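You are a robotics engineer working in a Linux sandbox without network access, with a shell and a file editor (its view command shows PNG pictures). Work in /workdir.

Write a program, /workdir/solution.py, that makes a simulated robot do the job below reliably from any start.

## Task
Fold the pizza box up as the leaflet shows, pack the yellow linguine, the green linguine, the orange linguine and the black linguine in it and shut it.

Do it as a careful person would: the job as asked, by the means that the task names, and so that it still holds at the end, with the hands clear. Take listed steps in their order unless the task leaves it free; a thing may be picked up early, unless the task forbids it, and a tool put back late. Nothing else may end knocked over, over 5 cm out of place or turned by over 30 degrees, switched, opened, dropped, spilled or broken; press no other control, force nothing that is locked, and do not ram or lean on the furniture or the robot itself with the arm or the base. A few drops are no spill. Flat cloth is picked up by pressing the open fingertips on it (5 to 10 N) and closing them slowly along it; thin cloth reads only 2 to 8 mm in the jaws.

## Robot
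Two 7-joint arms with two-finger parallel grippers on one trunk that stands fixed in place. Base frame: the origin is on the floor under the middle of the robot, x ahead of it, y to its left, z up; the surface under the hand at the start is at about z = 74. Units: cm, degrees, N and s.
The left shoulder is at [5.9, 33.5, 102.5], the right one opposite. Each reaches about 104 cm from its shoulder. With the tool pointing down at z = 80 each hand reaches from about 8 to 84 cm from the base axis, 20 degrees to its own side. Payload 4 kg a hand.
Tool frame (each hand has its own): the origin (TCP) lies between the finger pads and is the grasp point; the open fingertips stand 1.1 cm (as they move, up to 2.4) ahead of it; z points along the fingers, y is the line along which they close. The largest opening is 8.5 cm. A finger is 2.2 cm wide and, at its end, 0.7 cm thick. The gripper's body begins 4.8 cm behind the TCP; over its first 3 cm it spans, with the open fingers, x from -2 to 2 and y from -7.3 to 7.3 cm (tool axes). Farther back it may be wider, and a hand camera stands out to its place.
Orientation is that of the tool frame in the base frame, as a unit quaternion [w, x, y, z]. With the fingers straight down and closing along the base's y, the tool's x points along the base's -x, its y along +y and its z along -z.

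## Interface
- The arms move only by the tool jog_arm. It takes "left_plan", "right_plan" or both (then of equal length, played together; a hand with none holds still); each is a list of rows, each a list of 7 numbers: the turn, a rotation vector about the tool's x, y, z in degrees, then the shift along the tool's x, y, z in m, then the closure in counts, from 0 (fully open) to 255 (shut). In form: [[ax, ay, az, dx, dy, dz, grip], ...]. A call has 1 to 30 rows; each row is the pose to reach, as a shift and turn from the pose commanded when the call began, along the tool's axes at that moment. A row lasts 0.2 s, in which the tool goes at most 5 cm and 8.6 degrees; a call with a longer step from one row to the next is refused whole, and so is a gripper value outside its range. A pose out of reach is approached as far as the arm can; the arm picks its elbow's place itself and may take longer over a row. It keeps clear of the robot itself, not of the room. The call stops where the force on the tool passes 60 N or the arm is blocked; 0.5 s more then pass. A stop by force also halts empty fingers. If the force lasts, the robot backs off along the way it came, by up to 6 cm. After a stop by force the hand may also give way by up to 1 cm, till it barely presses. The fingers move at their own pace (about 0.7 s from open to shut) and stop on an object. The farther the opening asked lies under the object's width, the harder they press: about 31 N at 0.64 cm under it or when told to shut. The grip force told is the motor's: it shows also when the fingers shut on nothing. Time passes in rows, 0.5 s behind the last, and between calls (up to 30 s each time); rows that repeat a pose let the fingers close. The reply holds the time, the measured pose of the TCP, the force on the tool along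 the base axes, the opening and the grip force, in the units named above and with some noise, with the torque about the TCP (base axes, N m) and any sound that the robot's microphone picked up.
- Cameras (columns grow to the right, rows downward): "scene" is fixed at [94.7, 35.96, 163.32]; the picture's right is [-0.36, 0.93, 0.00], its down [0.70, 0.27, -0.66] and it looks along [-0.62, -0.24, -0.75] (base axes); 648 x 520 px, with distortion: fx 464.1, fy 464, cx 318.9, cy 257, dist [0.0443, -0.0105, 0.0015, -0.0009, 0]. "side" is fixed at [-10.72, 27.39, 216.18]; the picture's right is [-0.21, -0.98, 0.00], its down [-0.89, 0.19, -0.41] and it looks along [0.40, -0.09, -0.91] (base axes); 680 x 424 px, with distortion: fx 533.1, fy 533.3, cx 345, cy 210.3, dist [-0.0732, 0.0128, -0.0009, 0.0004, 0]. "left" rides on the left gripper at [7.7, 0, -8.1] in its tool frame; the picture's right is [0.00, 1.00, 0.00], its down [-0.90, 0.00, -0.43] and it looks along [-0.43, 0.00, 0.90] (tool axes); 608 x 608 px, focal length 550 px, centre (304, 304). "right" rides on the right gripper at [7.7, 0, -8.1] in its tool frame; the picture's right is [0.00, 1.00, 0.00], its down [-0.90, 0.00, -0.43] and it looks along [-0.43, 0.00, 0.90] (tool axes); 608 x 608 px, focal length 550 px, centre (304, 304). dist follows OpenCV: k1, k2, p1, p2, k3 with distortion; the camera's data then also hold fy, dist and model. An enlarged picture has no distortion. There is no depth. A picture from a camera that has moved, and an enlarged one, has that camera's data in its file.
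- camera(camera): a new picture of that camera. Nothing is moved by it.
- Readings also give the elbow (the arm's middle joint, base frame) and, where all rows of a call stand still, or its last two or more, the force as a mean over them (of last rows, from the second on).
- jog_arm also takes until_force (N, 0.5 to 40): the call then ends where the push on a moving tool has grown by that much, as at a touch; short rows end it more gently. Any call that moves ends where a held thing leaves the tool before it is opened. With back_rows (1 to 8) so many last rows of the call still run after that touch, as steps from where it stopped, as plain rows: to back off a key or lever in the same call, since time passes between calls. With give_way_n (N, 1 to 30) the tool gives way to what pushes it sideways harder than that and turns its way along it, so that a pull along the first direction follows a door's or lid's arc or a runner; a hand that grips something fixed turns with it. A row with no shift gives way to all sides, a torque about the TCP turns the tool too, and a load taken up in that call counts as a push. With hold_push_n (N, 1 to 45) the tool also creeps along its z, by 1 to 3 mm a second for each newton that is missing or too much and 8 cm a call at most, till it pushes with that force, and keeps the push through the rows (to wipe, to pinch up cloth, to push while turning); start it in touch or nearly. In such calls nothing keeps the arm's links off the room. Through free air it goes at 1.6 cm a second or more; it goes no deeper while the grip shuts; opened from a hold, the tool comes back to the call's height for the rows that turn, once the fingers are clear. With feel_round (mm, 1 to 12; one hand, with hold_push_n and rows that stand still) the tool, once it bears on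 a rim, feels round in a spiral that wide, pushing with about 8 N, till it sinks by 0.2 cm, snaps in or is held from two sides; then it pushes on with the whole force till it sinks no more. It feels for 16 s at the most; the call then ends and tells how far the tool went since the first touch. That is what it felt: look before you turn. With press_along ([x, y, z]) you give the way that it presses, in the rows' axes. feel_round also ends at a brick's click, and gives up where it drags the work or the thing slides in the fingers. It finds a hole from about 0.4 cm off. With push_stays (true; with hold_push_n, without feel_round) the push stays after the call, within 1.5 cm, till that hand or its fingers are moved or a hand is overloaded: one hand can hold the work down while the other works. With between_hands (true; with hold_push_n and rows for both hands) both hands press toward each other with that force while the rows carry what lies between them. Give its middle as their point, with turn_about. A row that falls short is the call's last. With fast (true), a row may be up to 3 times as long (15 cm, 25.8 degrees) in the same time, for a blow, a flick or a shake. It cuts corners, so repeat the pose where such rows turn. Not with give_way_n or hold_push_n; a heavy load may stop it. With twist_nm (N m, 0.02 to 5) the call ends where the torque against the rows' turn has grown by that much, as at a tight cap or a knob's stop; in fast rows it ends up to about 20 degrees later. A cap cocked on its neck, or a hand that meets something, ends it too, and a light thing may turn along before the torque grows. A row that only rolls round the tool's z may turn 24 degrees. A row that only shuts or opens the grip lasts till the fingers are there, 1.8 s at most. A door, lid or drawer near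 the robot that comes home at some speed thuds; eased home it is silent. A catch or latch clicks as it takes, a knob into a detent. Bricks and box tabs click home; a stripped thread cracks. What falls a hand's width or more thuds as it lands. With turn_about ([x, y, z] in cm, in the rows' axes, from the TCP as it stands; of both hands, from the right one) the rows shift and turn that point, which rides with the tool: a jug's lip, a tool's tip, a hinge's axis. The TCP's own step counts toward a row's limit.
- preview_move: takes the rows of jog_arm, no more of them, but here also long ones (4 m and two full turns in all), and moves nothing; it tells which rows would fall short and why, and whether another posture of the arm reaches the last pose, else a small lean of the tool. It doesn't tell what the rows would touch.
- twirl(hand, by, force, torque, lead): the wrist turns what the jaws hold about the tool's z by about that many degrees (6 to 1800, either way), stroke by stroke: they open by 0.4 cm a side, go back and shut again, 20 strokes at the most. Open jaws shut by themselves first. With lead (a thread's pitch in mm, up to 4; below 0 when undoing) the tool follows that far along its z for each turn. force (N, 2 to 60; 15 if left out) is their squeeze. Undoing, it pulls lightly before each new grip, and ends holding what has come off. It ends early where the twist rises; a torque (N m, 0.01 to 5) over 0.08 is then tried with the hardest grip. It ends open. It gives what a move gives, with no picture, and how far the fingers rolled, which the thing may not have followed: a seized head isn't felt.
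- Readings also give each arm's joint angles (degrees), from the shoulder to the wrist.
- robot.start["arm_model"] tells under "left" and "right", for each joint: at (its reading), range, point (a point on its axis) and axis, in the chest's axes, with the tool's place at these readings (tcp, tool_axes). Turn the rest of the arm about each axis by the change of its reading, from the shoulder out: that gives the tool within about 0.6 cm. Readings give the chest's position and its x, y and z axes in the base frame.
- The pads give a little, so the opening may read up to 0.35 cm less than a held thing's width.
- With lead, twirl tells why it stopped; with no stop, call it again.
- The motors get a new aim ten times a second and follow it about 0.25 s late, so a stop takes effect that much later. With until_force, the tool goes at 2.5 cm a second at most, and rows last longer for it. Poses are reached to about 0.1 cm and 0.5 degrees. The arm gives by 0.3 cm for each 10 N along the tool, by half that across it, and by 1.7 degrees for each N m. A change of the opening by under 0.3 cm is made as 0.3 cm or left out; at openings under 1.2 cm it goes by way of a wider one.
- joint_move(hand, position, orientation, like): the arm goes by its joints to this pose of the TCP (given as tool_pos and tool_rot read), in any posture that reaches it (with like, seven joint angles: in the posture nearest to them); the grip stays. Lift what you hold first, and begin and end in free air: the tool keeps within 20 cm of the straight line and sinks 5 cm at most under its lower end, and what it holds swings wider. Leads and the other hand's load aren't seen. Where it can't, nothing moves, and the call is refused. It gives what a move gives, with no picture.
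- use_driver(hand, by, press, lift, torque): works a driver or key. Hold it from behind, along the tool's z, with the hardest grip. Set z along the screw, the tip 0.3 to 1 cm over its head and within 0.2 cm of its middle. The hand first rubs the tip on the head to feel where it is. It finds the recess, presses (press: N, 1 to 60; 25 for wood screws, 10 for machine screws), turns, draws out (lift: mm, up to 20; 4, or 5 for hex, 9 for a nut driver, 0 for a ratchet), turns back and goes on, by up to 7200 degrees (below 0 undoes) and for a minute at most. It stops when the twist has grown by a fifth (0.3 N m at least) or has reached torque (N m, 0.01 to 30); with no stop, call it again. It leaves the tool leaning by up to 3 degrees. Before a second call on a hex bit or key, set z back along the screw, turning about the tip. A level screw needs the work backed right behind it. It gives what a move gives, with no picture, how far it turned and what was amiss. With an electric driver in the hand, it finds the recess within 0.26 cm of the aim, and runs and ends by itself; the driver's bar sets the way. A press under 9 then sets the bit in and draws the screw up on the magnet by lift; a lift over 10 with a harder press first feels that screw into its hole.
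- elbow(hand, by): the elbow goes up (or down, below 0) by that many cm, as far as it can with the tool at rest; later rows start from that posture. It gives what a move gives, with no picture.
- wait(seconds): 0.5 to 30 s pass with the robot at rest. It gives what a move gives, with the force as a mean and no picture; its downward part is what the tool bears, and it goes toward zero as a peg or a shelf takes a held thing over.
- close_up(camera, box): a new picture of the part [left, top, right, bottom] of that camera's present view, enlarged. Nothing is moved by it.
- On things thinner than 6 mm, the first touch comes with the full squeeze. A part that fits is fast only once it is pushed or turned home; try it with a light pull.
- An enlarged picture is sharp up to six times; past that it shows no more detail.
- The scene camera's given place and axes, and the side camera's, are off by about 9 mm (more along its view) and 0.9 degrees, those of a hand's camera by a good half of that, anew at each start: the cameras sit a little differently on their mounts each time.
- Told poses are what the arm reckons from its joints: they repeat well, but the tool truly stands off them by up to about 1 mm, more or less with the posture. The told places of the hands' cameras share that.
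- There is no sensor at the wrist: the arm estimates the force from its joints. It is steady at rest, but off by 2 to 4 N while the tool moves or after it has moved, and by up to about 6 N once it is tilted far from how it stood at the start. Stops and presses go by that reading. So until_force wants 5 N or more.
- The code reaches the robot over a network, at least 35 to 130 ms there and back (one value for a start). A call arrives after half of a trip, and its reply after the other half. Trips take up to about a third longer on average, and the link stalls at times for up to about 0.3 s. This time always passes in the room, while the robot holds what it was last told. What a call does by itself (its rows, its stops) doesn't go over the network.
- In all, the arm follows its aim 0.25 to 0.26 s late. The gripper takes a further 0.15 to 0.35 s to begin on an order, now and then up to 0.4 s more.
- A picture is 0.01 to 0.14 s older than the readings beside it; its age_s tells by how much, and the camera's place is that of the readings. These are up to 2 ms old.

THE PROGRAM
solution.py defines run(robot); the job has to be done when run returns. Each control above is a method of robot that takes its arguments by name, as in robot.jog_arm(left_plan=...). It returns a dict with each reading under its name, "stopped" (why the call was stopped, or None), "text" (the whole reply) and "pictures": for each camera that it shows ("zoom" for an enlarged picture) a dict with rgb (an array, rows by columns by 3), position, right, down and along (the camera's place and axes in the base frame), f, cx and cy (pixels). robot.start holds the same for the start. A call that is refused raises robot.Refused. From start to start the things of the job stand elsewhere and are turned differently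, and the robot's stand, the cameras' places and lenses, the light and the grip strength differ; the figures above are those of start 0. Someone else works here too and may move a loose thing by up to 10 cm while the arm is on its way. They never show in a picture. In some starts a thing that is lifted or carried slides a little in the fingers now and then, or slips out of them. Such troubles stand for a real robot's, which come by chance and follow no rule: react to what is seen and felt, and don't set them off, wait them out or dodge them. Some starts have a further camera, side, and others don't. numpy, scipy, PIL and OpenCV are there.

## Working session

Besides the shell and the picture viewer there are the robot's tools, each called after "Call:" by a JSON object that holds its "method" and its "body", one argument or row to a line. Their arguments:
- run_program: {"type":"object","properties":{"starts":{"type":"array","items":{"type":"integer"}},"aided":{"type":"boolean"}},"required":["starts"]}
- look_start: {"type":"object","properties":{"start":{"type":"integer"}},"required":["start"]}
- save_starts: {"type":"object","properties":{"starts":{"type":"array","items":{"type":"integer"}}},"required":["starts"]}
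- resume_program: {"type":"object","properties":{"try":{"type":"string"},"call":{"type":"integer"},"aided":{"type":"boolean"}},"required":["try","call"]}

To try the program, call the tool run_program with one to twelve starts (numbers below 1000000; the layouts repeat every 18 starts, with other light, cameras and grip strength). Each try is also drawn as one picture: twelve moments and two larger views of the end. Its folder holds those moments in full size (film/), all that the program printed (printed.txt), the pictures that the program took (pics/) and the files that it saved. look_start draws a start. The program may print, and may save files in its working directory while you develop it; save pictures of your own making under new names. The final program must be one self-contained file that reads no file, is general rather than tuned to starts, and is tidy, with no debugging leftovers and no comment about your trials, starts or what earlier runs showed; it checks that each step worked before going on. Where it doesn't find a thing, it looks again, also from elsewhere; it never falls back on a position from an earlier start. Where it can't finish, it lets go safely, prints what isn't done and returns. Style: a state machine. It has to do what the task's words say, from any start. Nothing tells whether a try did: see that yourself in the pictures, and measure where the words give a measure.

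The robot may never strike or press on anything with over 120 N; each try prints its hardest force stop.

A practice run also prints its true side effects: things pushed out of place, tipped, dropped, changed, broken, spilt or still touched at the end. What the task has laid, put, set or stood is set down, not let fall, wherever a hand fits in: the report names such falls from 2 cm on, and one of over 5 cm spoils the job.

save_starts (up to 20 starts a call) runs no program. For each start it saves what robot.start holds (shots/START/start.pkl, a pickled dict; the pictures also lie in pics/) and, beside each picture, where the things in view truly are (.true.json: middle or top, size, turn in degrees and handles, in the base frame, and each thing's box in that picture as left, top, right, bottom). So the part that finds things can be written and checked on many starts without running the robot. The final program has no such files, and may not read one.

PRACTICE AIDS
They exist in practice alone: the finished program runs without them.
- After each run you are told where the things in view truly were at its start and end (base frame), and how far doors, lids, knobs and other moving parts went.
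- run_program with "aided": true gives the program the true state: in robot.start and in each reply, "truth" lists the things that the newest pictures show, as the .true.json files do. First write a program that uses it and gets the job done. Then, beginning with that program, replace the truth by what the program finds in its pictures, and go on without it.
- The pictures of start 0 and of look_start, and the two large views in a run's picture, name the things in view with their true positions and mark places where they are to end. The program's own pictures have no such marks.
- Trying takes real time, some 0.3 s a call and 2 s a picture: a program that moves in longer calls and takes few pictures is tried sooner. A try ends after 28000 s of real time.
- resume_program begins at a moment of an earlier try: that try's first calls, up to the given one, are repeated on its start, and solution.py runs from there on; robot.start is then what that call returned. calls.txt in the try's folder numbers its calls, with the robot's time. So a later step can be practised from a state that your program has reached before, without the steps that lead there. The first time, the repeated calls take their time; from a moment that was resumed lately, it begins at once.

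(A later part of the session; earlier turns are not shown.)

```bash
cd /workdir; cat src/50_job.py
```

```text
# ---------------------------------------------------------------------------------------------- the job

TABLE = 74.0
COLOURS = ('yellow', 'green', 'orange', 'black')
SLOTS = ((3.3, -3.3), (-3.3, -3.3), (3.3, 3.3), (-3.3, 3.3))
SPRING_BACK = 0.585
WIDE, NARROW = 6.5, 4.35
LATCHED = {'front wall': 89, 'wall top': 81, 'inner wall': 99, 'far side': 89, 'near side': 89, 'far front ear': 90, 'near front ear': 90}

# Where a hand looks from: the hand, its camera's place in the box frame, heading and angle off the vertical.
STATIONS = {
    'sides': ('right', (0, -19.5, 28), -90, 20),
    'front': ('left', (0, 13, 30), -90, 0),
    'lid': ('right', (0, -33, 30), -90, 12),
    'tray': ('left', (0, 6, 34), -90, -6),
}
CALIBRATION = {
    'left': (((-5, 8, 32), -170, 10), ((0, 8, 26), -90, 12), ((6, 10, 22), 0, 20), ((0, 12, 32), -45, 0)),
    'right': (((0, -14, 30), 90, 18), ((7, -20, 24), 0, 20), ((-2, -22, 32), -45, 10), ((0, -26, 26), -100, 22)),
}

# How a hand holds the box down: the hand, the spot, the camera's heading, the lean, the opening and the force.
HOLDS = {
    'floor': ('left', (0, 1.5), -90, (0, 45), OPEN, 42),
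    'floor, near': ('left', (-1.5, 1.5), -90, (0, 45), NARROW, 35),
    'floor, far': ('left', (1.5, 1.5), -90, (0, 45), NARROW, 35),
    'floor, from behind': ('right', (0, -4), 0, (0, -35), 0, 40),
    'lid': ('left', (0, -18.5), -90, (0, 45), OPEN, 42),
    'lid, narrow': ('left', (0, -18.5), -90, (0, 45), NARROW, 42),
    'tray': ('left', (0, 1), -90, (0, 45), 0, 20),
}

# How a flat panel is raised: the station, the spot on its crease, its depth, the camera's heading,
# how far the pad pushes past its edge and how high it then goes.
EDGES = {
    'near side': ('sides', (-8.15, -3.7), 4.25, -90, 2.0, 3.0),
    'far side': ('sides', (8.15, -3.7), 4.25, -90, 2.0, 3.0),
    'inner wall': ('front', (0, 13.6), 4.1, 0, 1.7, 3.3),
    'near wing': ('lid', (-7.7, -23.5), 3.5, -90, 2.0, 2.6),
    'far wing': ('lid', (7.7, -23.5), 3.5, -90, 2.0, 2.6),
    'flap': ('lid', (0, -29.15), 3.45, 0, 2.0, 2.6),
}
EARS = {'near back ear': (-1, -1, -45), 'far back ear': (1, -1, 45), 'near front ear': (-1, 1, -135), 'far front ear': (1, 1, -45)}


def leans(*directions, sizes=(8, 16, 24, 32)):
    """No added lean, and then ever more of it toward each of the directions."""
    return [vec(0, 0)] + [size * heading(az)[:2] for size in sizes for az in directions]


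def rising(angle):
    """The direction, in the box frame, of a panel behind the floor that has been raised by this angle."""
    return vec(0, -np.cos(np.radians(angle)), np.sin(np.radians(angle)))


class Job:
    def __init__(self, robot):
        self.arms = Arms(robot)
        self.mounts = {hand: np.zeros(6) for hand in HANDS}
        self.box = Box(45, -16, 0, TABLE)
        self.holds = {}
        self.work_place = None
        self.calibrated = False
        self.packed = []

    # -------------------------------------------------------------------------- poses in the box frame

    def stance(self, az, lean, width):
        return vec(0, 0, 0, az + self.box.yaw, *(self.box.axes[:2, :2] @ lean), width)

    def pad(self, point, az, lean, width, toward):
        """The pose that has the inner lower edge of the finger on the side `toward` at the point."""
        pose = self.stance(az, lean, width)
        axes = tool_axes(pose)
        side = np.sign(axes[:, 1] @ self.box.axes @ toward)
        return moved(pose, self.box.world(point) + Z * 0.8 * abs(axes[2, 0]) - axes @ (0, side * width / 2, finger_length(width)))

    def tips(self, point, az, lean=(0, 0), width=0.0):
        """The pose that has the fingers' ends over the point, and their lowest corner at its height."""
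        pose = self.stance(az, lean, width)
        axes = tool_axes(pose)
        drop = 1.1 * abs(axes[2, 0]) + (0.75 + width / 2) * abs(axes[2, 1])
        return moved(pose, self.box.world(point) + Z * drop - axes[:, 2] * finger_length(width))

    @staticmethod
    def eye(place, az, pitch, width=0.0):
        """The pose that has the hand's camera at a place in the room."""
        pose = vec(0, 0, 0, az, *((pitch - CAMERA_PITCH) * heading(az)[:2]), width)
        return moved(pose, place - tool_axes(pose) @ CAMERA_PLACE)

    # -------------------------------------------------------------------------- looking

    def view(self, hand):
        picture = self.arms.call('camera', camera=hand)['pictures'][hand]
        return View(picture, hand, self.mounts[hand], self.arms.width(hand))

    def go_to_look(self, hand, place, az, pitch):
        def poses(variant):
            return [self.eye(self.box.world(place), az + self.box.yaw + variant[0], pitch + variant[1])]
        self.arms.travel(**{hand: poses(self.arms.choose(hand, poses, ((0, 0), (0, -10), (25, 0), (25, -10), (-25, 0), (0, 10))))})

    def look(self, station, *panels):
        """Find the box anew, and how far these panels are folded."""
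        hand, *where = STATIONS[station]
        self.go_to_look(hand, *where)
        self.read_box(self.view(hand), panels)

    def read_box(self, view, panels):
        self.box, _ = fit_box(self.box, [view], dict.fromkeys(panels, 10))

    # -------------------------------------------------------------------------- holding the box down

    def hold(self, name):
        hand, spot, az, lean, width, force = HOLDS[name]
        if self.holds.get(hand) == name:
            return
        self.let_go(hand, 4)

        def poses(swing):
            return [self.tips((*spot, z), az + swing, turn(Z * swing)[:2, :2] @ lean, width) for z in (9, 1.2, -0.8)]
        over, near, down = poses(self.arms.choose(hand, poses, (0, 12, 24, -12)))
        start = self.arms.aim[hand]
        if np.linalg.norm(start[:2] - near[:2]) > 5:
            self.arms.travel(**{hand: [moved(start, Z * max(over[2] - start[2], 0)), over, near]})
        else:
            self.arms.travel(**{hand: [moved(near, Z * 2.5), near]})
        if not self.arms.touch(hand, down):
            raise Trouble('nothing was felt where the box should be')
        self.arms.lean_on(hand, force)
        self.holds[hand] = name

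    def let_go(self, hand, height=9):
        if self.holds.pop(hand, None):
            self.arms.lift(hand, height)

    def stand_back(self, hand):
        """Take a hand out of the other's way."""
        self.let_go(hand)
        spot, az = ((0, 22, 20), -90) if hand == 'left' else ((0, -38, 22), -45)
        self.arms.travel(**{hand: [self.tips(spot, az)]})

    # -------------------------------------------------------------------------- finding and placing the blank

    def survey(self):
        views = []
        for left, right in (((44, 16), (46, -26)), ((40, -2), (40, -44))):
            goals = {hand: self.eye(vec(*spot, self.box.z + 50), az, 0, OPEN) for hand, spot, az in (('left', left, -20), ('right', right, 0))}
            self.arms.travel(**{hand: [moved(self.arms.aim[hand], Z * max(goal[2] - 6 - self.arms.aim[hand][2], 0)), goal]
                                for hand, goal in goals.items()})
            views += [self.view(hand) for hand in HANDS]
        return views

    def find(self):
        views = self.survey()
        chart = Chart((10, 90), (-80, 50), self.box.z)
        box = search_box(self.box, views, chart, np.arange(-180, 180, 3))
        self.box, support = fit_box(box, views, mounts=None if self.calibrated else self.mounts, windows=(24, 16, 10, 6, 3))
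        self.work_place = plan_work_place(self.box, clutter(self.box, views, chart), chart)
        return 'place'

    def place(self):
        """Slide the blank, under a fingertip of each hand, to where both hands can work on it."""
        arms, start, goal = self.arms, self.box, self.work_place
        spots = {'left': (0, 5), 'right': (0, -22)}

        def poses(hand, lean):
            boxes = [start.shifted(*(t * vec(goal.x - start.x, goal.y - start.y, wrap(goal.yaw - start.yaw)))) for t in np.linspace(0, 1, 7)]
            stance = vec(0, 0, 0, 0, *lean, 0)
            axes = tool_axes(stance)
            drop = 1.1 * abs(axes[2, 0]) + 0.75 * abs(axes[2, 1])
            track = [moved(stance + vec(0, 0, 0, -20 if hand == 'left' else 0, 0, 0, 0), box.world((*spots[hand], CARD + drop)) - axes[:, 2] * finger_length(0)) for box in boxes]
            return [moved(track[0], Z * 12), moved(track[0], Z * 1.2), *track]
        away = {'left': (135, 180), 'right': (0, -90, 180)}
        tracks = {hand: poses(hand, min(leans(*away[hand]), key=lambda lean: arms.shortfall(hand, poses(hand, lean)))) for hand in HANDS}
        arms.travel(**{hand: track[:2] for hand, track in tracks.items()})
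        heights = {}
        for hand, track in tracks.items():
            if not arms.touch(hand, moved(track[2], Z * -1.2)):
                raise Trouble('nothing was felt where the blank should be')
            heights[hand] = arms.aim[hand][2] - track[2][2]
        print('heights', heights)
        arms.play({hand: arms.path(hand, [moved(pose, Z * (heights[hand] - 0.25)) for pose in track[2:]], 0.8) for hand, track in tracks.items()})
        print('forces', arms.force('left'), arms.force('right'))
        arms.play({hand: arms.path(hand, [moved(track[-1], Z * 2)], 0.6) for hand, track in tracks.items()})
        arms.travel(**{hand: [moved(track[-1], Z * 14)] for hand, track in tracks.items()})
        self.box = goal
        return 'calibrate'

    def calibrate(self):
        """Learn how each hand's camera sits, from its views of the flat blank."""
        for hand, other in (HANDS, HANDS[::-1]):
            self.stand_back(other)
            views = []
            for place, az, pitch in CALIBRATION[hand]:
                self.go_to_look(hand, place, az, pitch)
                views.append(self.view(hand))
            mounts = {hand: self.mounts[hand]}
            self.box, support = fit_box(self.box, views, mounts=mounts, windows=(48, 32, 20, 12, 8, 5, 3, 3))
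            self.mounts.update(mounts)
            print('cal', np.round(mounts[hand], 2), np.sum(list(support.values()), 0), np.round([self.box.x, self.box.y, self.box.yaw], 2))
        self.calibrated = True
        return 'sides'

    # -------------------------------------------------------------------------- strokes

    def edge_pose(self, name, reach, height, width, lean):
        _, spot, _, az, _, _ = EDGES[name]
        out = PANELS[name].out
        return self.pad(vec(*spot, height) + out * reach, az, 6 * out[:2] + lean, width, out)

    def edge_leans(self, name):
        out = PANELS[name].out
        along = azimuth(out) + 90
        return [lean - upright * out[:2] for lean in leans(along, along + 180) for upright in (0, 5)]

    def crack(self, name):
        """Break a flat panel's crease: push a finger pad against its cut edge, and lift the edge by friction."""
        station, _, depth, _, push, top = EDGES[name]
        hand = STATIONS[station][0]

        def poses(lean, table=0.0):
            arc = [(np.sqrt(depth ** 2 - z ** 2) - push, table + z) for z in np.linspace(0, top, 13)]
            return [self.edge_pose(name, *point, WIDE, lean) for point in
                    [(depth + 0.9, 7), (depth + 0.9, 0.6), (depth + 0.9, -0.6), (depth + 0.6, table), *arc, (depth + 1, top), (depth + 1, 7)]]
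        lean = self.arms.choose(hand, poses, self.edge_leans(name))
        over, near, down, *_ = poses(lean)
        self.arms.travel(**{hand: [over, near]})
        self.arms.touch(hand, down)
        table = np.clip(self.arms.aim[hand][2] - down[2] - 0.6, -0.3, 0.3) - 0.08
        *_, back, up = path = poses(lean, table)[3:]
        self.arms.stroke(hand, path[:-2], 0.4)
        self.note('cracked', hand)
        self.arms.stroke(hand, [back, up], 1.5)
        self.arms.settle(hand)
        self.look(station, name)

    def bend(self, name, angle):
        """Fold a cracked panel over to this angle and keep it there a while, so that its crease takes a set."""
        station, _, depth, _, _, _ = EDGES[name]
        hand, radius = STATIONS[station][0], depth - 0.95

        def point(fold):
            cos, sin = np.cos(np.radians(fold)), np.sin(np.radians(fold))
            if fold < 90:
                return depth * cos + 0.15 * sin - 0.3, max(0.25, 0.15 + depth * sin - 0.95)
            return radius * cos + 0.15 * sin - 0.3, 0.15 + radius * sin

        def poses(lean):
            points = [(depth + 0.6, 7), (depth + 0.6, 0.25), *map(point, np.linspace(12, angle, 22)),
                      *map(point, np.linspace(angle, 70, 8)), (depth * 0.34 + 0.8, 7)]
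            return [self.edge_pose(name, *p, NARROW, lean) for p in points]
        path = poses(self.arms.choose(hand, poses, self.edge_leans(name)))
        self.arms.travel(**{hand: path[:2]})
        self.arms.stroke(hand, path[2:24])
        self.arms.wait(5)
        self.note('bent', hand)
        self.arms.stroke(hand, path[24:], 1.5)
        self.arms.settle(hand)
        self.look(station, name)

    def fold_ear(self, name):
        """Sweep an ear of a raised side inward with the shut fingers."""
        sx, sy, az = EARS[name]
        station = 'front' if sy > 0 else 'sides'
        hand, wall = STATIONS[station][0], np.radians(80)
        up, inward, along = vec(sx * np.cos(wall), 0, np.sin(wall)), vec(-sx * np.sin(wall), 0, np.cos(wall)), vec(0, sy, 0)
        crease, axes = vec(sx * 8.15, sy * 8.33, 0.15) + up * 2.7, turn(Z * az)

        def point(fold, gap=0.0, height=2.0):
            cos, sin = np.cos(np.radians(fold)), np.sin(np.radians(fold))
            normal = along * sin - inward * cos
            half = 1.1 * abs(axes[:, 0] @ normal) + abs(axes[:, 1] @ normal)
            return *(crease + 3 * (along * cos + inward * sin) + normal * (0.15 + half + gap))[:2], height

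        def poses(lean):
            points = [point(0, 1, 8), point(0, 1), *map(point, np.linspace(0, 142, 20)),
                      *map(point, np.linspace(142, 75, 7)), point(75, 0.5), point(75, 0.5, 8)]
            return [self.tips(p, az, lean) for p in points]
        path = poses(self.arms.choose(hand, poses, leans(0, 90, -90, 135)))
        self.arms.travel(**{hand: path[:2]})
        self.arms.stroke(hand, path[2:22], 1.2)
        self.arms.wait(5)
        self.note('ear', hand)
        self.arms.stroke(hand, path[22:], 2)
        self.arms.settle(hand)
        self.look(station, name)

    def note(self, *what):
        pass

    # -------------------------------------------------------------------------- the leaflet's steps

    def sides(self):
        self.hold('floor')
        self.look('sides')
        for name in ('near side', 'far side'):
            self.crack(name)
        for name, hold in (('far side', 'floor, near'), ('near side', 'floor, far')):
            self.hold(hold)
            self.look('sides')
            self.bend(name, 140)
        return 'ears'

    def ears(self):
        for name in ('near back ear', 'far back ear'):
            self.fold_ear(name)
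        self.stand_back('left')
        self.hold('floor, from behind')
        self.look('front')
        for name in ('near front ear', 'far front ear'):
            self.fold_ear(name)
        return 'inner_wall'

    def front_pad(self, y, z, lean, width, aside=0):
        return self.pad((0, y, z), 0, vec(aside, lean), width, Y)

    def inner_wall(self):
        arms = self.arms
        self.crack('inner wall')
        arms.travel(left=[self.front_pad(19, z, 20, 0) for z in (7, 0.6)])
        over = [(17.5, 0.6, 20), (16.3, 1.6, 20), (15, 2.4, 20), (13.5, 2.8, 20), (12.3, 2.7, 15), (11.5, 2.3, 10), (11, 1.7, 5), (10.8, 1.2, 0), (10.8, 0.8, 0)]
        arms.stroke('left', [self.front_pad(*p, 0) for p in over], 0.7)
        arms.wait(5)
        self.note('inner', 'left')
        arms.stroke('left', [self.front_pad(*p, 0) for p in ((11, 1.7, 5), (12, 3, 15), (14, 4, 20), (16, 7, 20))])
        arms.settle('left')
        self.look('front', 'inner wall')
        return 'front_wall'

    def front_wall(self):
        arms = self.arms
        arms.travel(left=[self.front_pad(15.2, z, 10, WIDE) for z in (9, 0.8)])
        lift = [(15.2, 0.15, 10), (12.9, 0.15, 10), (12.8, 1, 10), (12.5, 2, 10), (11.9, 3, 12), (11.4, 3, 18), (10, 3.5, 25), (8.85, 3.7, 30)]
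        arms.stroke('left', [self.front_pad(*p, WIDE) for p in lift], 0.5)
        self.note('raised', 'left')
        arms.stroke('left', [self.front_pad(8.85, 3.9, 30, 3.9)] * 4)
        for y, z, lean in ((5.4, 4.3, 25), (5.6, 3.6, 20), (6, 2.9, 15), (6.5, 2.4, 10), (7.1, 2, 5), (7.7, 1.8, 0), (8.3, 1.8, 0)):
            width = (8.85 - y) / np.cos(np.radians(lean))
            arms.stroke('left', [self.front_pad(8.85, z - width * np.sin(np.radians(lean)), lean, width)] * 3, 0.5)
        self.note('rolled', 'left')
        arms.jaws('left', 1.3)
        arms.settle('left')

        def press(variant):
            return [self.tips((-5, 7.8, z), 180, (-variant[1], variant[2])) for z in (12, 5.8, 3.2)]
        variants = ((0, 30, 0), (8, 22, 0), (15, 14, 0), (15, 14, 10), (15, 14, 20))
        aside = min(variants, key=lambda v: arms.shortfall('right', press(v)) + arms.shortfall('left', [self.front_pad(8.85, 2, 0, 1.3, v[0])]))
        arms.stroke('left', [self.front_pad(8.85, 1.7, 0, 1.3, aside[0])] * 2, 0.5)
        arms.jaws('left', 1.0, 6)
        self.note('pinched', 'left')
        self.let_go('right', 11)
        over, near, down = press(aside)
        arms.travel(right=[self.tips((-7, -6, 14), 120, (-10, -15)), self.tips((-6, 3, 13), 180, (-aside[1], -10)), over, near])
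        arms.stroke('right', [down], 0.2)
        self.note('pressed', 'left', 'right')
        arms.clicks = 0
        for width in (1.3, 1.7, 0.9, 1.3, 2.0, 0.9, 1.4):
            arms.jaws('left', width, 6)
            self.note(f'jaw {width}', 'left', 'right')
            if arms.clicks:
                break
        arms.stroke('right', [near], 0.6)
        arms.settle('right')
        arms.travel(right=[over, self.tips((-6, 3, 13), 180, (-aside[1], -10)), self.tips((-7, -10, 16), 120, (-10, -15)), self.tips((0, -32, 18), -45)])
        arms.jaws('left', 4)
        arms.lift('left', 10)
        self.box = self.box.folded(LATCHED)
        self.look('front', 'front wall')
        return 'lid_edges'

    def lid_edges(self):
        self.hold('lid')
        self.look('lid')
        for name in ('near wing', 'far wing'):
            self.crack(name)
        self.hold('lid, narrow')
        self.look('lid')
        self.crack('flap')
        for name, angle in (('flap', 136), ('far wing', 146), ('near wing', 146)):
            self.bend(name, angle)
        return 'back_wall'

    def behind_lid(self, angle, lean, gap=0.0):
        """The pose that has the shut fingers against the lid's outside, when the lid is raised by this angle."""
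        pose = self.stance(90, (0, -lean), 0)
        axes, normal = tool_axes(pose), rising(angle - 90)
        half = 1.1 * abs(axes[:, 0] @ self.box.axes @ normal)
        point = vec(0, -8.6, 0.15) + 4.3 * rising(min(angle, 90)) + 13 * rising(angle) + normal * (0.15 + half + gap)
        return moved(pose, self.box.world(point) - axes[:, 2] * finger_length(0))

    def on_flap(self, angle, width):
        """The pose that has the jaws round the flap, when the lid is raised by this angle."""
        flap = angle + min(self.box.folds['flap'], 152 - angle)
        point = vec(0, -8.6, 0.15) + (20.55 + 0.25 * min(angle / 15, 1)) * rising(angle) + 1.5 * rising(flap)
        pose = self.stance(0, (0, flap - 90), width)
        return moved(pose, self.box.world(point) - tool_axes(pose)[:, 2] * finger_length(0))

    def back_wall(self):
        arms = self.arms
        self.let_go('left', 11)
        self.hold('tray')
        self.look('lid')
        grasp = self.on_flap(0, 3.5)
        arms.travel(right=[moved(grasp, Z * 8), grasp])
        arms.jaws('right', 0)
        self.note('flap pinched', 'right')
        arms.stroke('right', [self.on_flap(angle, 0) for angle in range(10, 61, 10)], 1.5)
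        arms.wait(4)
        self.note('lid up', 'right')
        arms.stroke('right', [self.on_flap(angle, 0) for angle in (50, 40, 28)], 1.5)
        arms.jaws('right', 3.5, 3)
        arms.stroke('right', [moved(arms.aim['right'], -6 * tool_axes(arms.aim['right'])[:, 2])], 2)
        arms.settle('right')
        arms.travel(right=[self.tips((0, -33, 20), 45, (0, -10)), self.tips((0, -35, 14), 90, (0, -40)), self.tips((0, -33, 4), 90, (0, -68))])
        self.note('behind', 'right')
        arms.stroke('right', [self.behind_lid(14, 68, 0.3)], 2)
        arms.stroke('right', [self.behind_lid(*p) for p in ((25, 66), (40, 62), (50, 60), (60, 58), (70, 55), (80, 52), (90, 50), (98, 48))], 1.5)
        arms.wait(5)
        self.note('wall up', 'right')
        arms.stroke('right', [self.behind_lid(*p) for p in ((90, 50), (75, 55), (60, 58), (45, 60), (28, 62))], 2.5, 6)
        arms.settle('right')
        self.box = self.box.folded({'back wall': 40})
        self.let_go('left', 12)
        self.look('tray', 'back wall')
        return 'pack'

    def pack(self):
        arms = self.arms
        for colour, slot in zip(COLOURS, SLOTS):
            nest, others = self.find_nest(colour)

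            def grip(place, az, lean, height, width):
                pose = vec(0, 0, 0, az, *(-lean * heading(az)[:2]), width)
                axes = tool_axes(pose)
                middle = place + Z * (height + 0.5 + 1.1 * abs(axes[2, 0]) + 0.9 * abs(axes[2, 2]))
                return moved(pose, middle - axes[:, 2] * (finger_length(5.3) - 0.9))

            def room(az):
                fingers = [nest + side * 4.4 * heading(az + 90) for side in (1, -1)]
                return min([np.linalg.norm((finger - other)[:2]) for finger in fingers for other in others] + [6.0])
            pick = max(np.arange(-105, 16, 5), key=lambda az: room(az) - 0.003 * abs(az + 45))
            goal, place = self.box.world((*slot, CARD)), self.box.yaw - 45

            def poses(lean):
                above = self.box.z + 6.0
                return [grip(nest, pick, lean, 8, 7.6), grip(nest, pick, lean, 3, 7.6), grip(nest, pick, lean, 0, 7.6),
                        grip(nest, pick, lean, above - nest[2], 4.8), grip(goal, place, lean, above - goal[2], 4.8), grip(goal, place, lean, 0.1, 4.8),
                        grip(goal, place, lean, 9, 6.3)]
            over, near, down, up, across, low, away = poses(arms.choose('left', poses, (0, 10, 20, 30, 38)))
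            arms.travel(left=[over, near])
            arms.stroke('left', [down], 1)
            arms.jaws('left', 4.8)
            self.note('gripped', 'left')
            arms.stroke('left', [up, across], 2.5, 8)
            self.note('carried', 'left')
            arms.stroke('left', [low], 1)
            self.note('low', 'left')
            arms.jaws('left', 6.3, 3)
            arms.travel(left=[away])
            self.look('tray')
        return 'shut'

    def shut(self):
        arms = self.arms
        arms.travel(left=[self.tips((0, 7.7, z), -90, (0, 45)) for z in (12, 5.6)])
        arms.touch('left', self.tips((0, 7.7, 3.5), -90, (0, 45)))
        arms.lean_on('left', 12)
        arms.stroke('right', [self.behind_lid(*p) for p in ((40, 60), (50, 60), (60, 58), (70, 55), (80, 52), (90, 50), (100, 48), (110, 45), (120, 42), (130, 40), (142, 38))], 1.2)
        self.note('142', 'right')
        arms.settle('left')
        arms.stroke('left', [moved(arms.aim['left'], Z * 0.8)], 0.5)
        arms.settle('left')
        arms.travel(left=[self.tips((0, 11.5, 5.3), -90, (0, 60))])
        arms.stroke('right', [self.behind_lid(angle, 35) for angle in (150, 158, 166)], 0.4)
        self.note('166', 'right')
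        arms.stroke('left', [self.tips((0, y, 5), -90, (0, 60)) for y in (9.2, 7.8)], 0.3)
        self.note('tucked', 'left')
        arms.stroke('right', [self.behind_lid(171, 35)], 0.3)
        self.note('171', 'right')
        arms.travel(left=[self.tips((0, 11, 5.3), -90, (0, 60)), self.tips((0, 15, 10), -90, (0, 50))])
        arms.stroke('right', [self.behind_lid(angle, 35) for angle in (177, 183)], 0.3)
        arms.wait(6)
        self.note('183', 'right')
        arms.stroke('right', [self.behind_lid(172, 35)], 0.3)
        arms.settle('right')
        self.stand_back('right')
        self.box = self.box.folded({'back wall': 89, 'lid': 93, 'near wing': 88, 'far wing': 88, 'flap': 87})
        self.look('tray', 'lid')
        arms.wait(30)
        self.look('tray', 'lid')
        return 'done'

    def run(self):
        state = 'find'
        while state != 'done':
            state = getattr(self, state)()


def run(robot):
    Job(robot).run()
```

```bash
cd /workdir; cat dev/tail.py dev/m_truth.py dev/lib.py dev/build.sh; ls runs | tail -20
```

```text
# ======================================================================== dev only
import pickle, traceback, builtins
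_LOG = open('log.txt', 'w')
def print(*a):
    _LOG.write(' '.join(str(v) for v in a) + '\n'); _LOG.flush()
TRUTH_NAME = {n: n.replace('far', 'left').replace('near', 'right').replace('wing', 'lid wing').replace('flap', 'lid flap') for n in NAMES}
short = lambda n: ''.join(w[0] for w in n.split()).upper().replace('FLAP', 'F')
class DevJob(Job):
    def __init__(s, robot):
        s.true_folds = dict.fromkeys(NAMES, 0.0); s.things = {}; s.seen = {}; s.data = []; s.count = 0; s.nests = []; s.tb = None
        super().__init__(robot)
        call = s.arms.call
        def wrapped(control, **a):
            r = call(control, **a); s.count += 1
            if r.get('stopped') and 'changed by as much' not in r['stopped']: print('  STOP', r['stopped'][:230])
            for ln in r['text'].split('\n'):
                if control == 'preview_move':
                    if 'every row' not in ln: print('  PREV', ln[:230])
                elif 'reach' in ln or ln.startswith('heard'): print('  TXT', ln[:230])
            if 'truth' in r: s.take(r['truth'])
            return r
        s.arms.call = wrapped
        if 'truth' in robot.start: s.take(robot.start['truth'])
    def take(s, truth):
        s.seen = {t['name'][10:] or 'floor': t for t in truth if t['name'].startswith('pizza box')}
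        for n in NAMES[1:]:
            if TRUTH_NAME[n] in s.seen: s.true_folds[n] = s.seen[TRUTH_NAME[n]]['now']
        s.nests = [t['centre'] for t in truth if t['name'] == 'linguine'] or s.nests
        A, B = [], []
        flat = Box(0, 0, 0, 0, s.true_folds); R, t = flat.frames()
        if 'floor' in s.seen: A.append((0, 0)); B.append(s.seen['floor']['centre'][:2])
        for n, p in (('front wall', (0, 8.65)), ('back wall', (0, -8.62)), ('far side', (8.15, 0.03)), ('near side', (-8.15, 0.03)), ('lid', (0, -12.93)), ('flap', (0, -29.17))):
            if TRUTH_NAME[n] in s.seen and (n not in ('lid', 'flap') or abs(s.true_folds['back wall']) + abs(s.true_folds['lid']) < 1): A.append(p); B.append(s.seen[TRUTH_NAME[n]]['pivot'][:2])
        if len(A) >= 2 and np.ptp(np.array(A), axis=0).max() > 8:
            A, B = np.array(A, float), np.array(B, float); a, b = A - A.mean(0), B - B.mean(0)
            yaw = np.degrees(np.arctan2((a[:, 0] * b[:, 1] - a[:, 1] * b[:, 0]).sum(), (a * b).sum()))
            s.tb = Box(*(B.mean(0) - turn(Z * yaw)[:2, :2] @ A.mean(0)), yaw, 74, s.true_folds)
    def folds_text(s, folds):
        return ' '.join(f"{short(n)}={v:.0f}" for n, v in folds.items() if abs(v) > 1.5 and abs(v - s.shown.get(n, 0)) > 1.5)
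    shown = {}
    def note(s, tag, *hands):
        o = f"{tag} #{s.count} t={s.arms.readings['time']:.0f} " + s.folds_text(s.true_folds); s.shown = dict(s.true_folds)
        for h in hands:
            p = s.arms.pose(h); tip = s.box.local(p[:3] + tool_axes(p)[:, 2] * finger_length(s.arms.width(h)))
            o += f" |{h[0]} {np.round(tip, 1).tolist()} F{np.round(s.arms.force(h) @ s.box.axes).astype(int).tolist()} w{s.arms.width(h)} f{s.arms.readings[h + '_finger_force']:.0f}".replace(', ', ',')
        print(o)
    def view(s, hand):
        v = super().view(hand); pic = s.arms.readings['pictures'][hand]
        if AIDED and SCENE_TRUTH: s.arms.call('camera', camera='scene')
        s.data.append(dict(pic=dict(pic, rgb=cv2.imencode('.png', pic['rgb'])[1]), hand=hand, w=s.arms.width(hand), tag=s.state, mount=s.mounts[hand].copy(),
                           prior=(s.box.x, s.box.y, s.box.yaw, s.box.z, dict(s.box.folds)), true=s.tb and (s.tb.x, s.tb.y, s.tb.yaw, 74, dict(s.true_folds)), nests=list(s.nests)))
        return v
    def run(s):
        try:
            s.state = FIRST
            if FIRST != 'find': s.resume()
            while s.state != 'done' and s.state != LAST:
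                print('==', s.state, f'#{s.count}', np.round([s.box.x, s.box.y, s.box.yaw], 1), 'J', np.round(s.arms.read('left_joint angles')), np.round(s.arms.read('right_joint angles')))
                s.state = getattr(s, s.state)()
        except Exception:
            print(traceback.format_exc()[-900:])
        finally:
            s.shown = {}; s.note('end')
            pickle.dump(s.data, open('looks.pkl', 'wb'))
def run(robot):
    global AIDED
    AIDED = 'truth' in robot.start
    np.set_printoptions(suppress=True, linewidth=200)
    TheJob(robot).run()
FIRST, LAST, SCENE_TRUTH = 'find', 'done', True
class TheJob(DevJob):
    def read_box(s, view, panels):
        tb = Box(s.tb.x, s.tb.y, s.tb.yaw, 74, s.true_folds); s.data[-1]['panels'] = panels
        b, sup = fit_box(tb, [view]); d = tb.local(b.origin)
        s.box = tb
        s.note(f'look err {d[0]:.2f},{d[1]:.2f},{b.yaw - tb.yaw:.1f} {np.sum(list(sup.values()), 0)}')
    def find_nest(s, colour):
        board = [n for n in s.all_nests() if np.abs(s.box.local(n)[:2]).max() > 9]
        mid = np.mean(board, 0)
        s.arms.travel(left=[s.eye(vec(mid[0] + 2, mid[1] - 2, 74 + 32), -45, 5, OPEN)]); s.view('left')
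        return vec(*board[0]) - Z * 1.5, [vec(*n) for n in board[1:]]
    known = None
    def all_nests(s):
        if s.known is None:
            s.known = [n for d in s.data[:4] for n in d['nests']]
            s.known = list({tuple(n) for n in s.known})
        else: s.known = s.known[1:]
        return s.known
import pickle, sys, glob, time
for f in sorted(glob.glob('/workdir/src/[1-3]*.py')): exec(open(f).read())
def draw(view, box, window=4, scale=1):
    im = cv2.resize(view.rgb.astype(np.uint8)[:, :, ::-1], None, fx=scale, fy=scale, interpolation=cv2.INTER_CUBIC).copy()
    rim = Rim(box, view); off = rim.measure(window)
    for p, n, o, s in zip(rim.pixel, rim.normal, off, rim.skyline):
        col = (255, 0, 255) if not s else (0, 0, 255) if not np.isfinite(o) else (0, 255, 0) if abs(o) < 1.8 else (0, 255, 255)
        cv2.circle(im, tuple(np.round(((p + 0.5) * scale - 0.5) * 16).astype(int)), 20, col, -1, cv2.LINE_AA, 4)
    return im
def tile(ims, cols, w=None, name='/workdir/m.jpg'):
    if w: ims = [cv2.resize(i, (w, int(i.shape[0] * w / i.shape[1])), interpolation=cv2.INTER_AREA) for i in ims]
    ims = ims + [ims[0] * 0] * (-len(ims) % cols)
    cv2.imwrite(name, np.vstack([np.hstack(ims[i:i + cols]) for i in range(0, len(ims), cols)]))
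#!/bin/bash
cd /workdir; cat src/*.py > solution.py
if [ -n "$1" ]; then cat dev/tail.py dev/m_$1.py >> solution.py; fi
python3 -m py_compile solution.py && wc -l solution.py
034_start15
035_start15
036_start15
037_start15
038_start15
039_start15
040_start15
041_start15
042_start15
043_start18
043_start19
043_start20
043_start21
043_start22
043_start23
043_start24
043_start25
043_start26
044_start23
044_start33
```

```bash
cd /workdir; ls runs/044_start23 runs/044_start23/film runs/044_start33; cat runs/044_start23/calls.txt | head -70; cat dev/mont.py dev/show.sh
```

```text
runs/044_start23:
calls.txt
film
film.png
log.txt
looks.pkl
pics
printed.txt
solution.py

runs/044_start23/film:
00_0s.png
01_7s.png
02_9s.png
03_15s.png
04_29s.png
05_36s.png
06_39s.png
07_45s.png
08_52s.png
09_57s.png
10_67s.png
11_74s.png

runs/044_start33:
calls.txt
film
film.png
log.txt
looks.pkl
pics
printed.txt
solution.py
1 5.4 s jog_arm
2 6.4 s jog_arm
3 6.5 s camera
4 6.6 s camera
5 6.7 s camera
6 6.7 s camera
7 9.3 s jog_arm
8 9.3 s camera
9 9.4 s camera
10 9.5 s camera
11 9.6 s camera
12 15.0 s jog_arm
13 19.2 s jog_arm
14 22.9 s jog_arm
15 27.3 s jog_arm
16 28.7 s jog_arm
17 30.6 s jog_arm
18 32.3 s jog_arm
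19 32.4 s preview_move
20 36.1 s jog_arm
21 36.2 s camera
22 36.2 s camera
23 36.3 s preview_move
24 39.2 s jog_arm
25 39.3 s camera
26 39.3 s camera
27 39.4 s preview_move
28 42.4 s jog_arm
29 42.4 s camera
30 42.5 s camera
31 42.6 s preview_move
32 44.5 s jog_arm
33 44.7 s camera
34 44.8 s camera
35 46.3 s jog_arm
36 46.4 s preview_move
37 51.2 s jog_arm
38 52.0 s jog_arm
39 52.0 s camera
40 52.1 s camera
41 52.2 s preview_move
42 55.1 s jog_arm
43 55.2 s camera
44 55.2 s camera
45 55.3 s preview_move
46 57.1 s jog_arm
47 57.1 s camera
48 57.2 s camera
49 57.3 s preview_move
50 59.6 s jog_arm
51 59.6 s camera
52 59.7 s camera
53 59.9 s preview_move
54 63.3 s jog_arm
55 66.8 s jog_arm
56 69.0 s jog_arm
57 69.0 s preview_move
58 70.7 s jog_arm
59 70.8 s camera
60 70.8 s camera
61 71.0 s preview_move
62 73.5 s jog_arm
import sys, cv2, numpy as np
out, cols, w = sys.argv[1], int(sys.argv[2]), int(sys.argv[3])
ims=[]
for f in sys.argv[4:]:
    im=cv2.imread(f); h=int(round(im.shape[0]*w/im.shape[1]))
    im=cv2.resize(im,(w,h),interpolation=cv2.INTER_AREA)
    cv2.putText(im,f.split('/')[-1][:-4],(4,16),0,0.5,(0,255,255),1)
    ims.append(im)
H=max(i.shape[0] for i in ims)
ims=[np.pad(i,((0,H-i.shape[0]),(0,0),(0,0))) for i in ims]
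while len(ims)%cols: ims.append(np.zeros_like(ims[0]))
cv2.imwrite(out,np.vstack([np.hstack(ims[i:i+cols]) for i in range(0,len(ims),cols)]))
#!/bin/bash
cd /workdir; R=$(ls -d runs/* | tail -1); echo $R $(date +%H:%M); cat $R/log.txt; tail -5 $R/printed.txt; ls $R/z*.png >/dev/null 2>&1 && python3 dev/mont.py m.jpg ${1:-3} ${2:-480} $R/z*.png
```

```bash
cd /workdir; python3 dev/mont.py m.jpg 3 520 runs/044_start23/film/0[0345]*.png runs/044_start23/film/1[01]*.png
```

```text
(no output)
```

View /workdir/m.jpg

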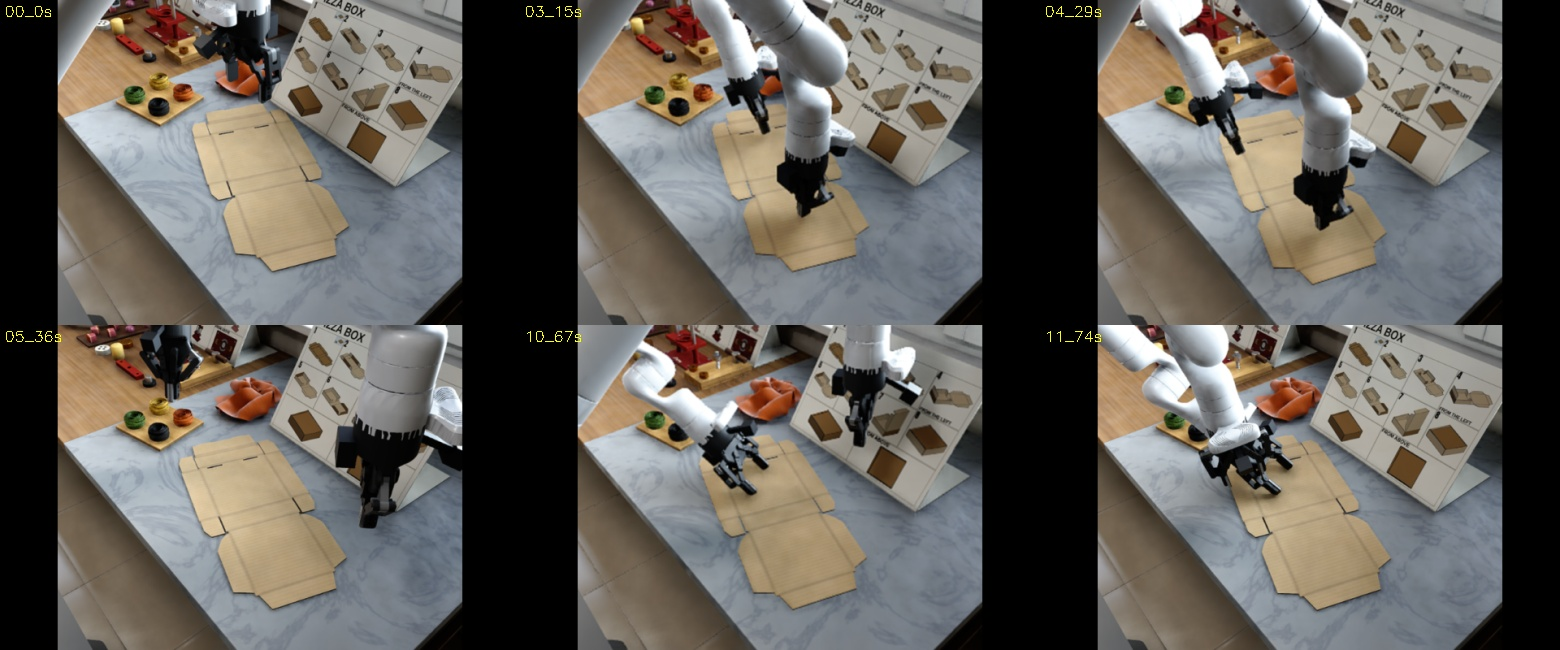

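```bash
cd /workdir; tail -8 runs/044_start33/calls.txt; ls runs/044_start33/film; python3 dev/mont.py m.jpg 2 780 runs/044_start33/film/1[01]*.png; sed -n 1,200p runs/032_start15/solution.py | tail -5; tail -45 runs/032_start15/solution.py
```

```text
192 303.2 s jog_arm
193 305.9 s jog_arm
194 307.3 s jog_arm
195 309.1 s jog_arm
196 310.5 s jog_arm
197 311.8 s jog_arm
198 317.0 s jog_arm
199 318.6 s jog_arm
00_0s.png
01_17s.png
02_36s.png
03_54s.png
04_79s.png
05_100s.png
06_132s.png
07_162s.png
08_208s.png
09_260s.png
10_280s.png
11_319s.png
        s.pgo(h, [pt(t) for t in np.linspace(upto, 70, 8)] + [P(L * 0.34 + 0.8, 7)], step=1.5); s.st('off', ())
    def ear(s, h, sx, sy, az, via=(), upto=142, r=3.0, z=2.0):
        R = ori(az); wall = np.radians(80)
        up = np.array([sx * np.cos(wall), 0, np.sin(wall)]); inw = np.array([-sx * np.sin(wall), 0, np.cos(wall)]); along = np.array([0, sy, 0.0])
        o = np.array([sx * 8.15, sy * 8.33, 0.15]) + up * (z + 0.7)
        def pt(th):
            a = np.radians(th)
            if th < 90: return P(L * np.cos(a) + 0.15 * np.sin(a) - 0.3, max(0.25, 0.15 + L * np.sin(a) - (L - r)))
            return P(r * np.cos(a) + 0.15 * np.sin(a) - 0.3, 0.15 + r * np.sin(a))
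        s.pgo(h, [(v, R, side, G) for v in via] + [P(L + 0.6, 7), P(L + 0.6, 0.25)], step=3)
        s.pgo(h, [pt(t) for t in np.linspace(start, upto, 22)], step=1)
        s.upd(s.r.wait(seconds=wait)); s.pst('bent', h, side)
        s.pgo(h, [pt(t) for t in np.linspace(upto, 70, 8)] + [P(L * 0.34 + 0.8, 7)], step=1.5); s.st('off', ())
    def ear(s, h, sx, sy, az, via=(), upto=142, r=3.0, z=2.0):
        R = ori(az); wall = np.radians(80)
        up = np.array([sx * np.cos(wall), 0, np.sin(wall)]); inw = np.array([-sx * np.sin(wall), 0, np.cos(wall)]); along = np.array([0, sy, 0.0])
        o = np.array([sx * 8.15, sy * 8.33, 0.15]) + up * (z + 0.7)
        def pt(th, extra=0.0):
            a = np.radians(th); d = along * np.cos(a) + inw * np.sin(a); nrm = along * np.sin(a) - inw * np.cos(a)
            half = 1.1 * abs(R[:, 0] @ nrm) + 1.0 * abs(R[:, 1] @ nrm)
            p = o + d * r + nrm * (0.15 + half + extra); p[2] = z
            return (p, R, 255)
        p0 = pt(0, 1.0)[0]
        s.tgo(h, [(v, R, 255) for v in via] + [((p0[0], p0[1], 8), R, 255), (p0, R, 255)], step=3)
        s.tgo(h, [pt(t) for t in np.linspace(0, upto, 20)], step=1.2)
        s.upd(s.r.wait(seconds=5)); s.st('ear', (h,))
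        p1 = pt(75, 0.5)[0]
        s.tgo(h, [pt(t) for t in np.linspace(upto, 75, 7)] + [(p1, R, 255), ((p1[0], p1[1], 8), R, 255)], step=2); s.st('off', ())
def run(robot):
    g = Dev(robot); g.refr(); g.st('s'); h = 'left'
    def O(y, z, lean, w): return ((0, y, z), ori(360, 90, lean), -1, int(255 * (1 - w / 8.5)))
    def step(*w, **kw):
        r = g.pgo(h, list(w), step=0.5, astep=4, **kw); g.refr(); g.pst(str(np.round(w[-1][0][1:], 1)), h, -1)
    def jaw(w, n=6):
        p, Rl = g.cmd['left']
        g.play({'left': [(p, Rl, int(255 * (1 - w / 8.5)))] * n}); g.refr(); g.st(f'jaw{w} w={g.last["left_grip_width"]} f={g.last["left_finger_force"]}')
    jaw(1.3); g.sync(h)
    step(O(8.85, 2.0, 0, 1.3), O(8.85, 2.0, 0, 1.3))
    jaw(1.0)
    R = ori(180, 180, 30)
    g.tgo('right', [((-5, 4, 11), ori(180, 230, 25), 255), ((-5, 7.7, 9), R, 255), ((-5, 7.7, 5.8), R, 255)], step=3); g.st('over')
    g.zoom('scene', g.W((4, 8, 2)), 4.5)
    for z in (4.4, 4.0, 3.6, 3.2):
        r = g.tgo('right', [((-5, 7.7, z), R, 255)] * 4, step=0.2); g.refr(); g.st(f'z{z}')
    g.zoom('scene', g.W((4, 8, 2)), 4.5)
    jaw(1.3); jaw(0); g.zoom('scene', g.W((4, 8, 2)), 4.5); jaw(1.3); jaw(1.0); jaw(0)
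    g.zoom('scene', g.W((4, 8, 2)), 4.5)
    g.tgo('right', [((-6, 8.3, 6), R, 255), ((-6, 4, 11), ori(180, 230, 25), 255)], step=2)
    jaw(4)
    g.go('left', g.cmd[h][0] + Z * 8); g.refr(); g.st('up')
```

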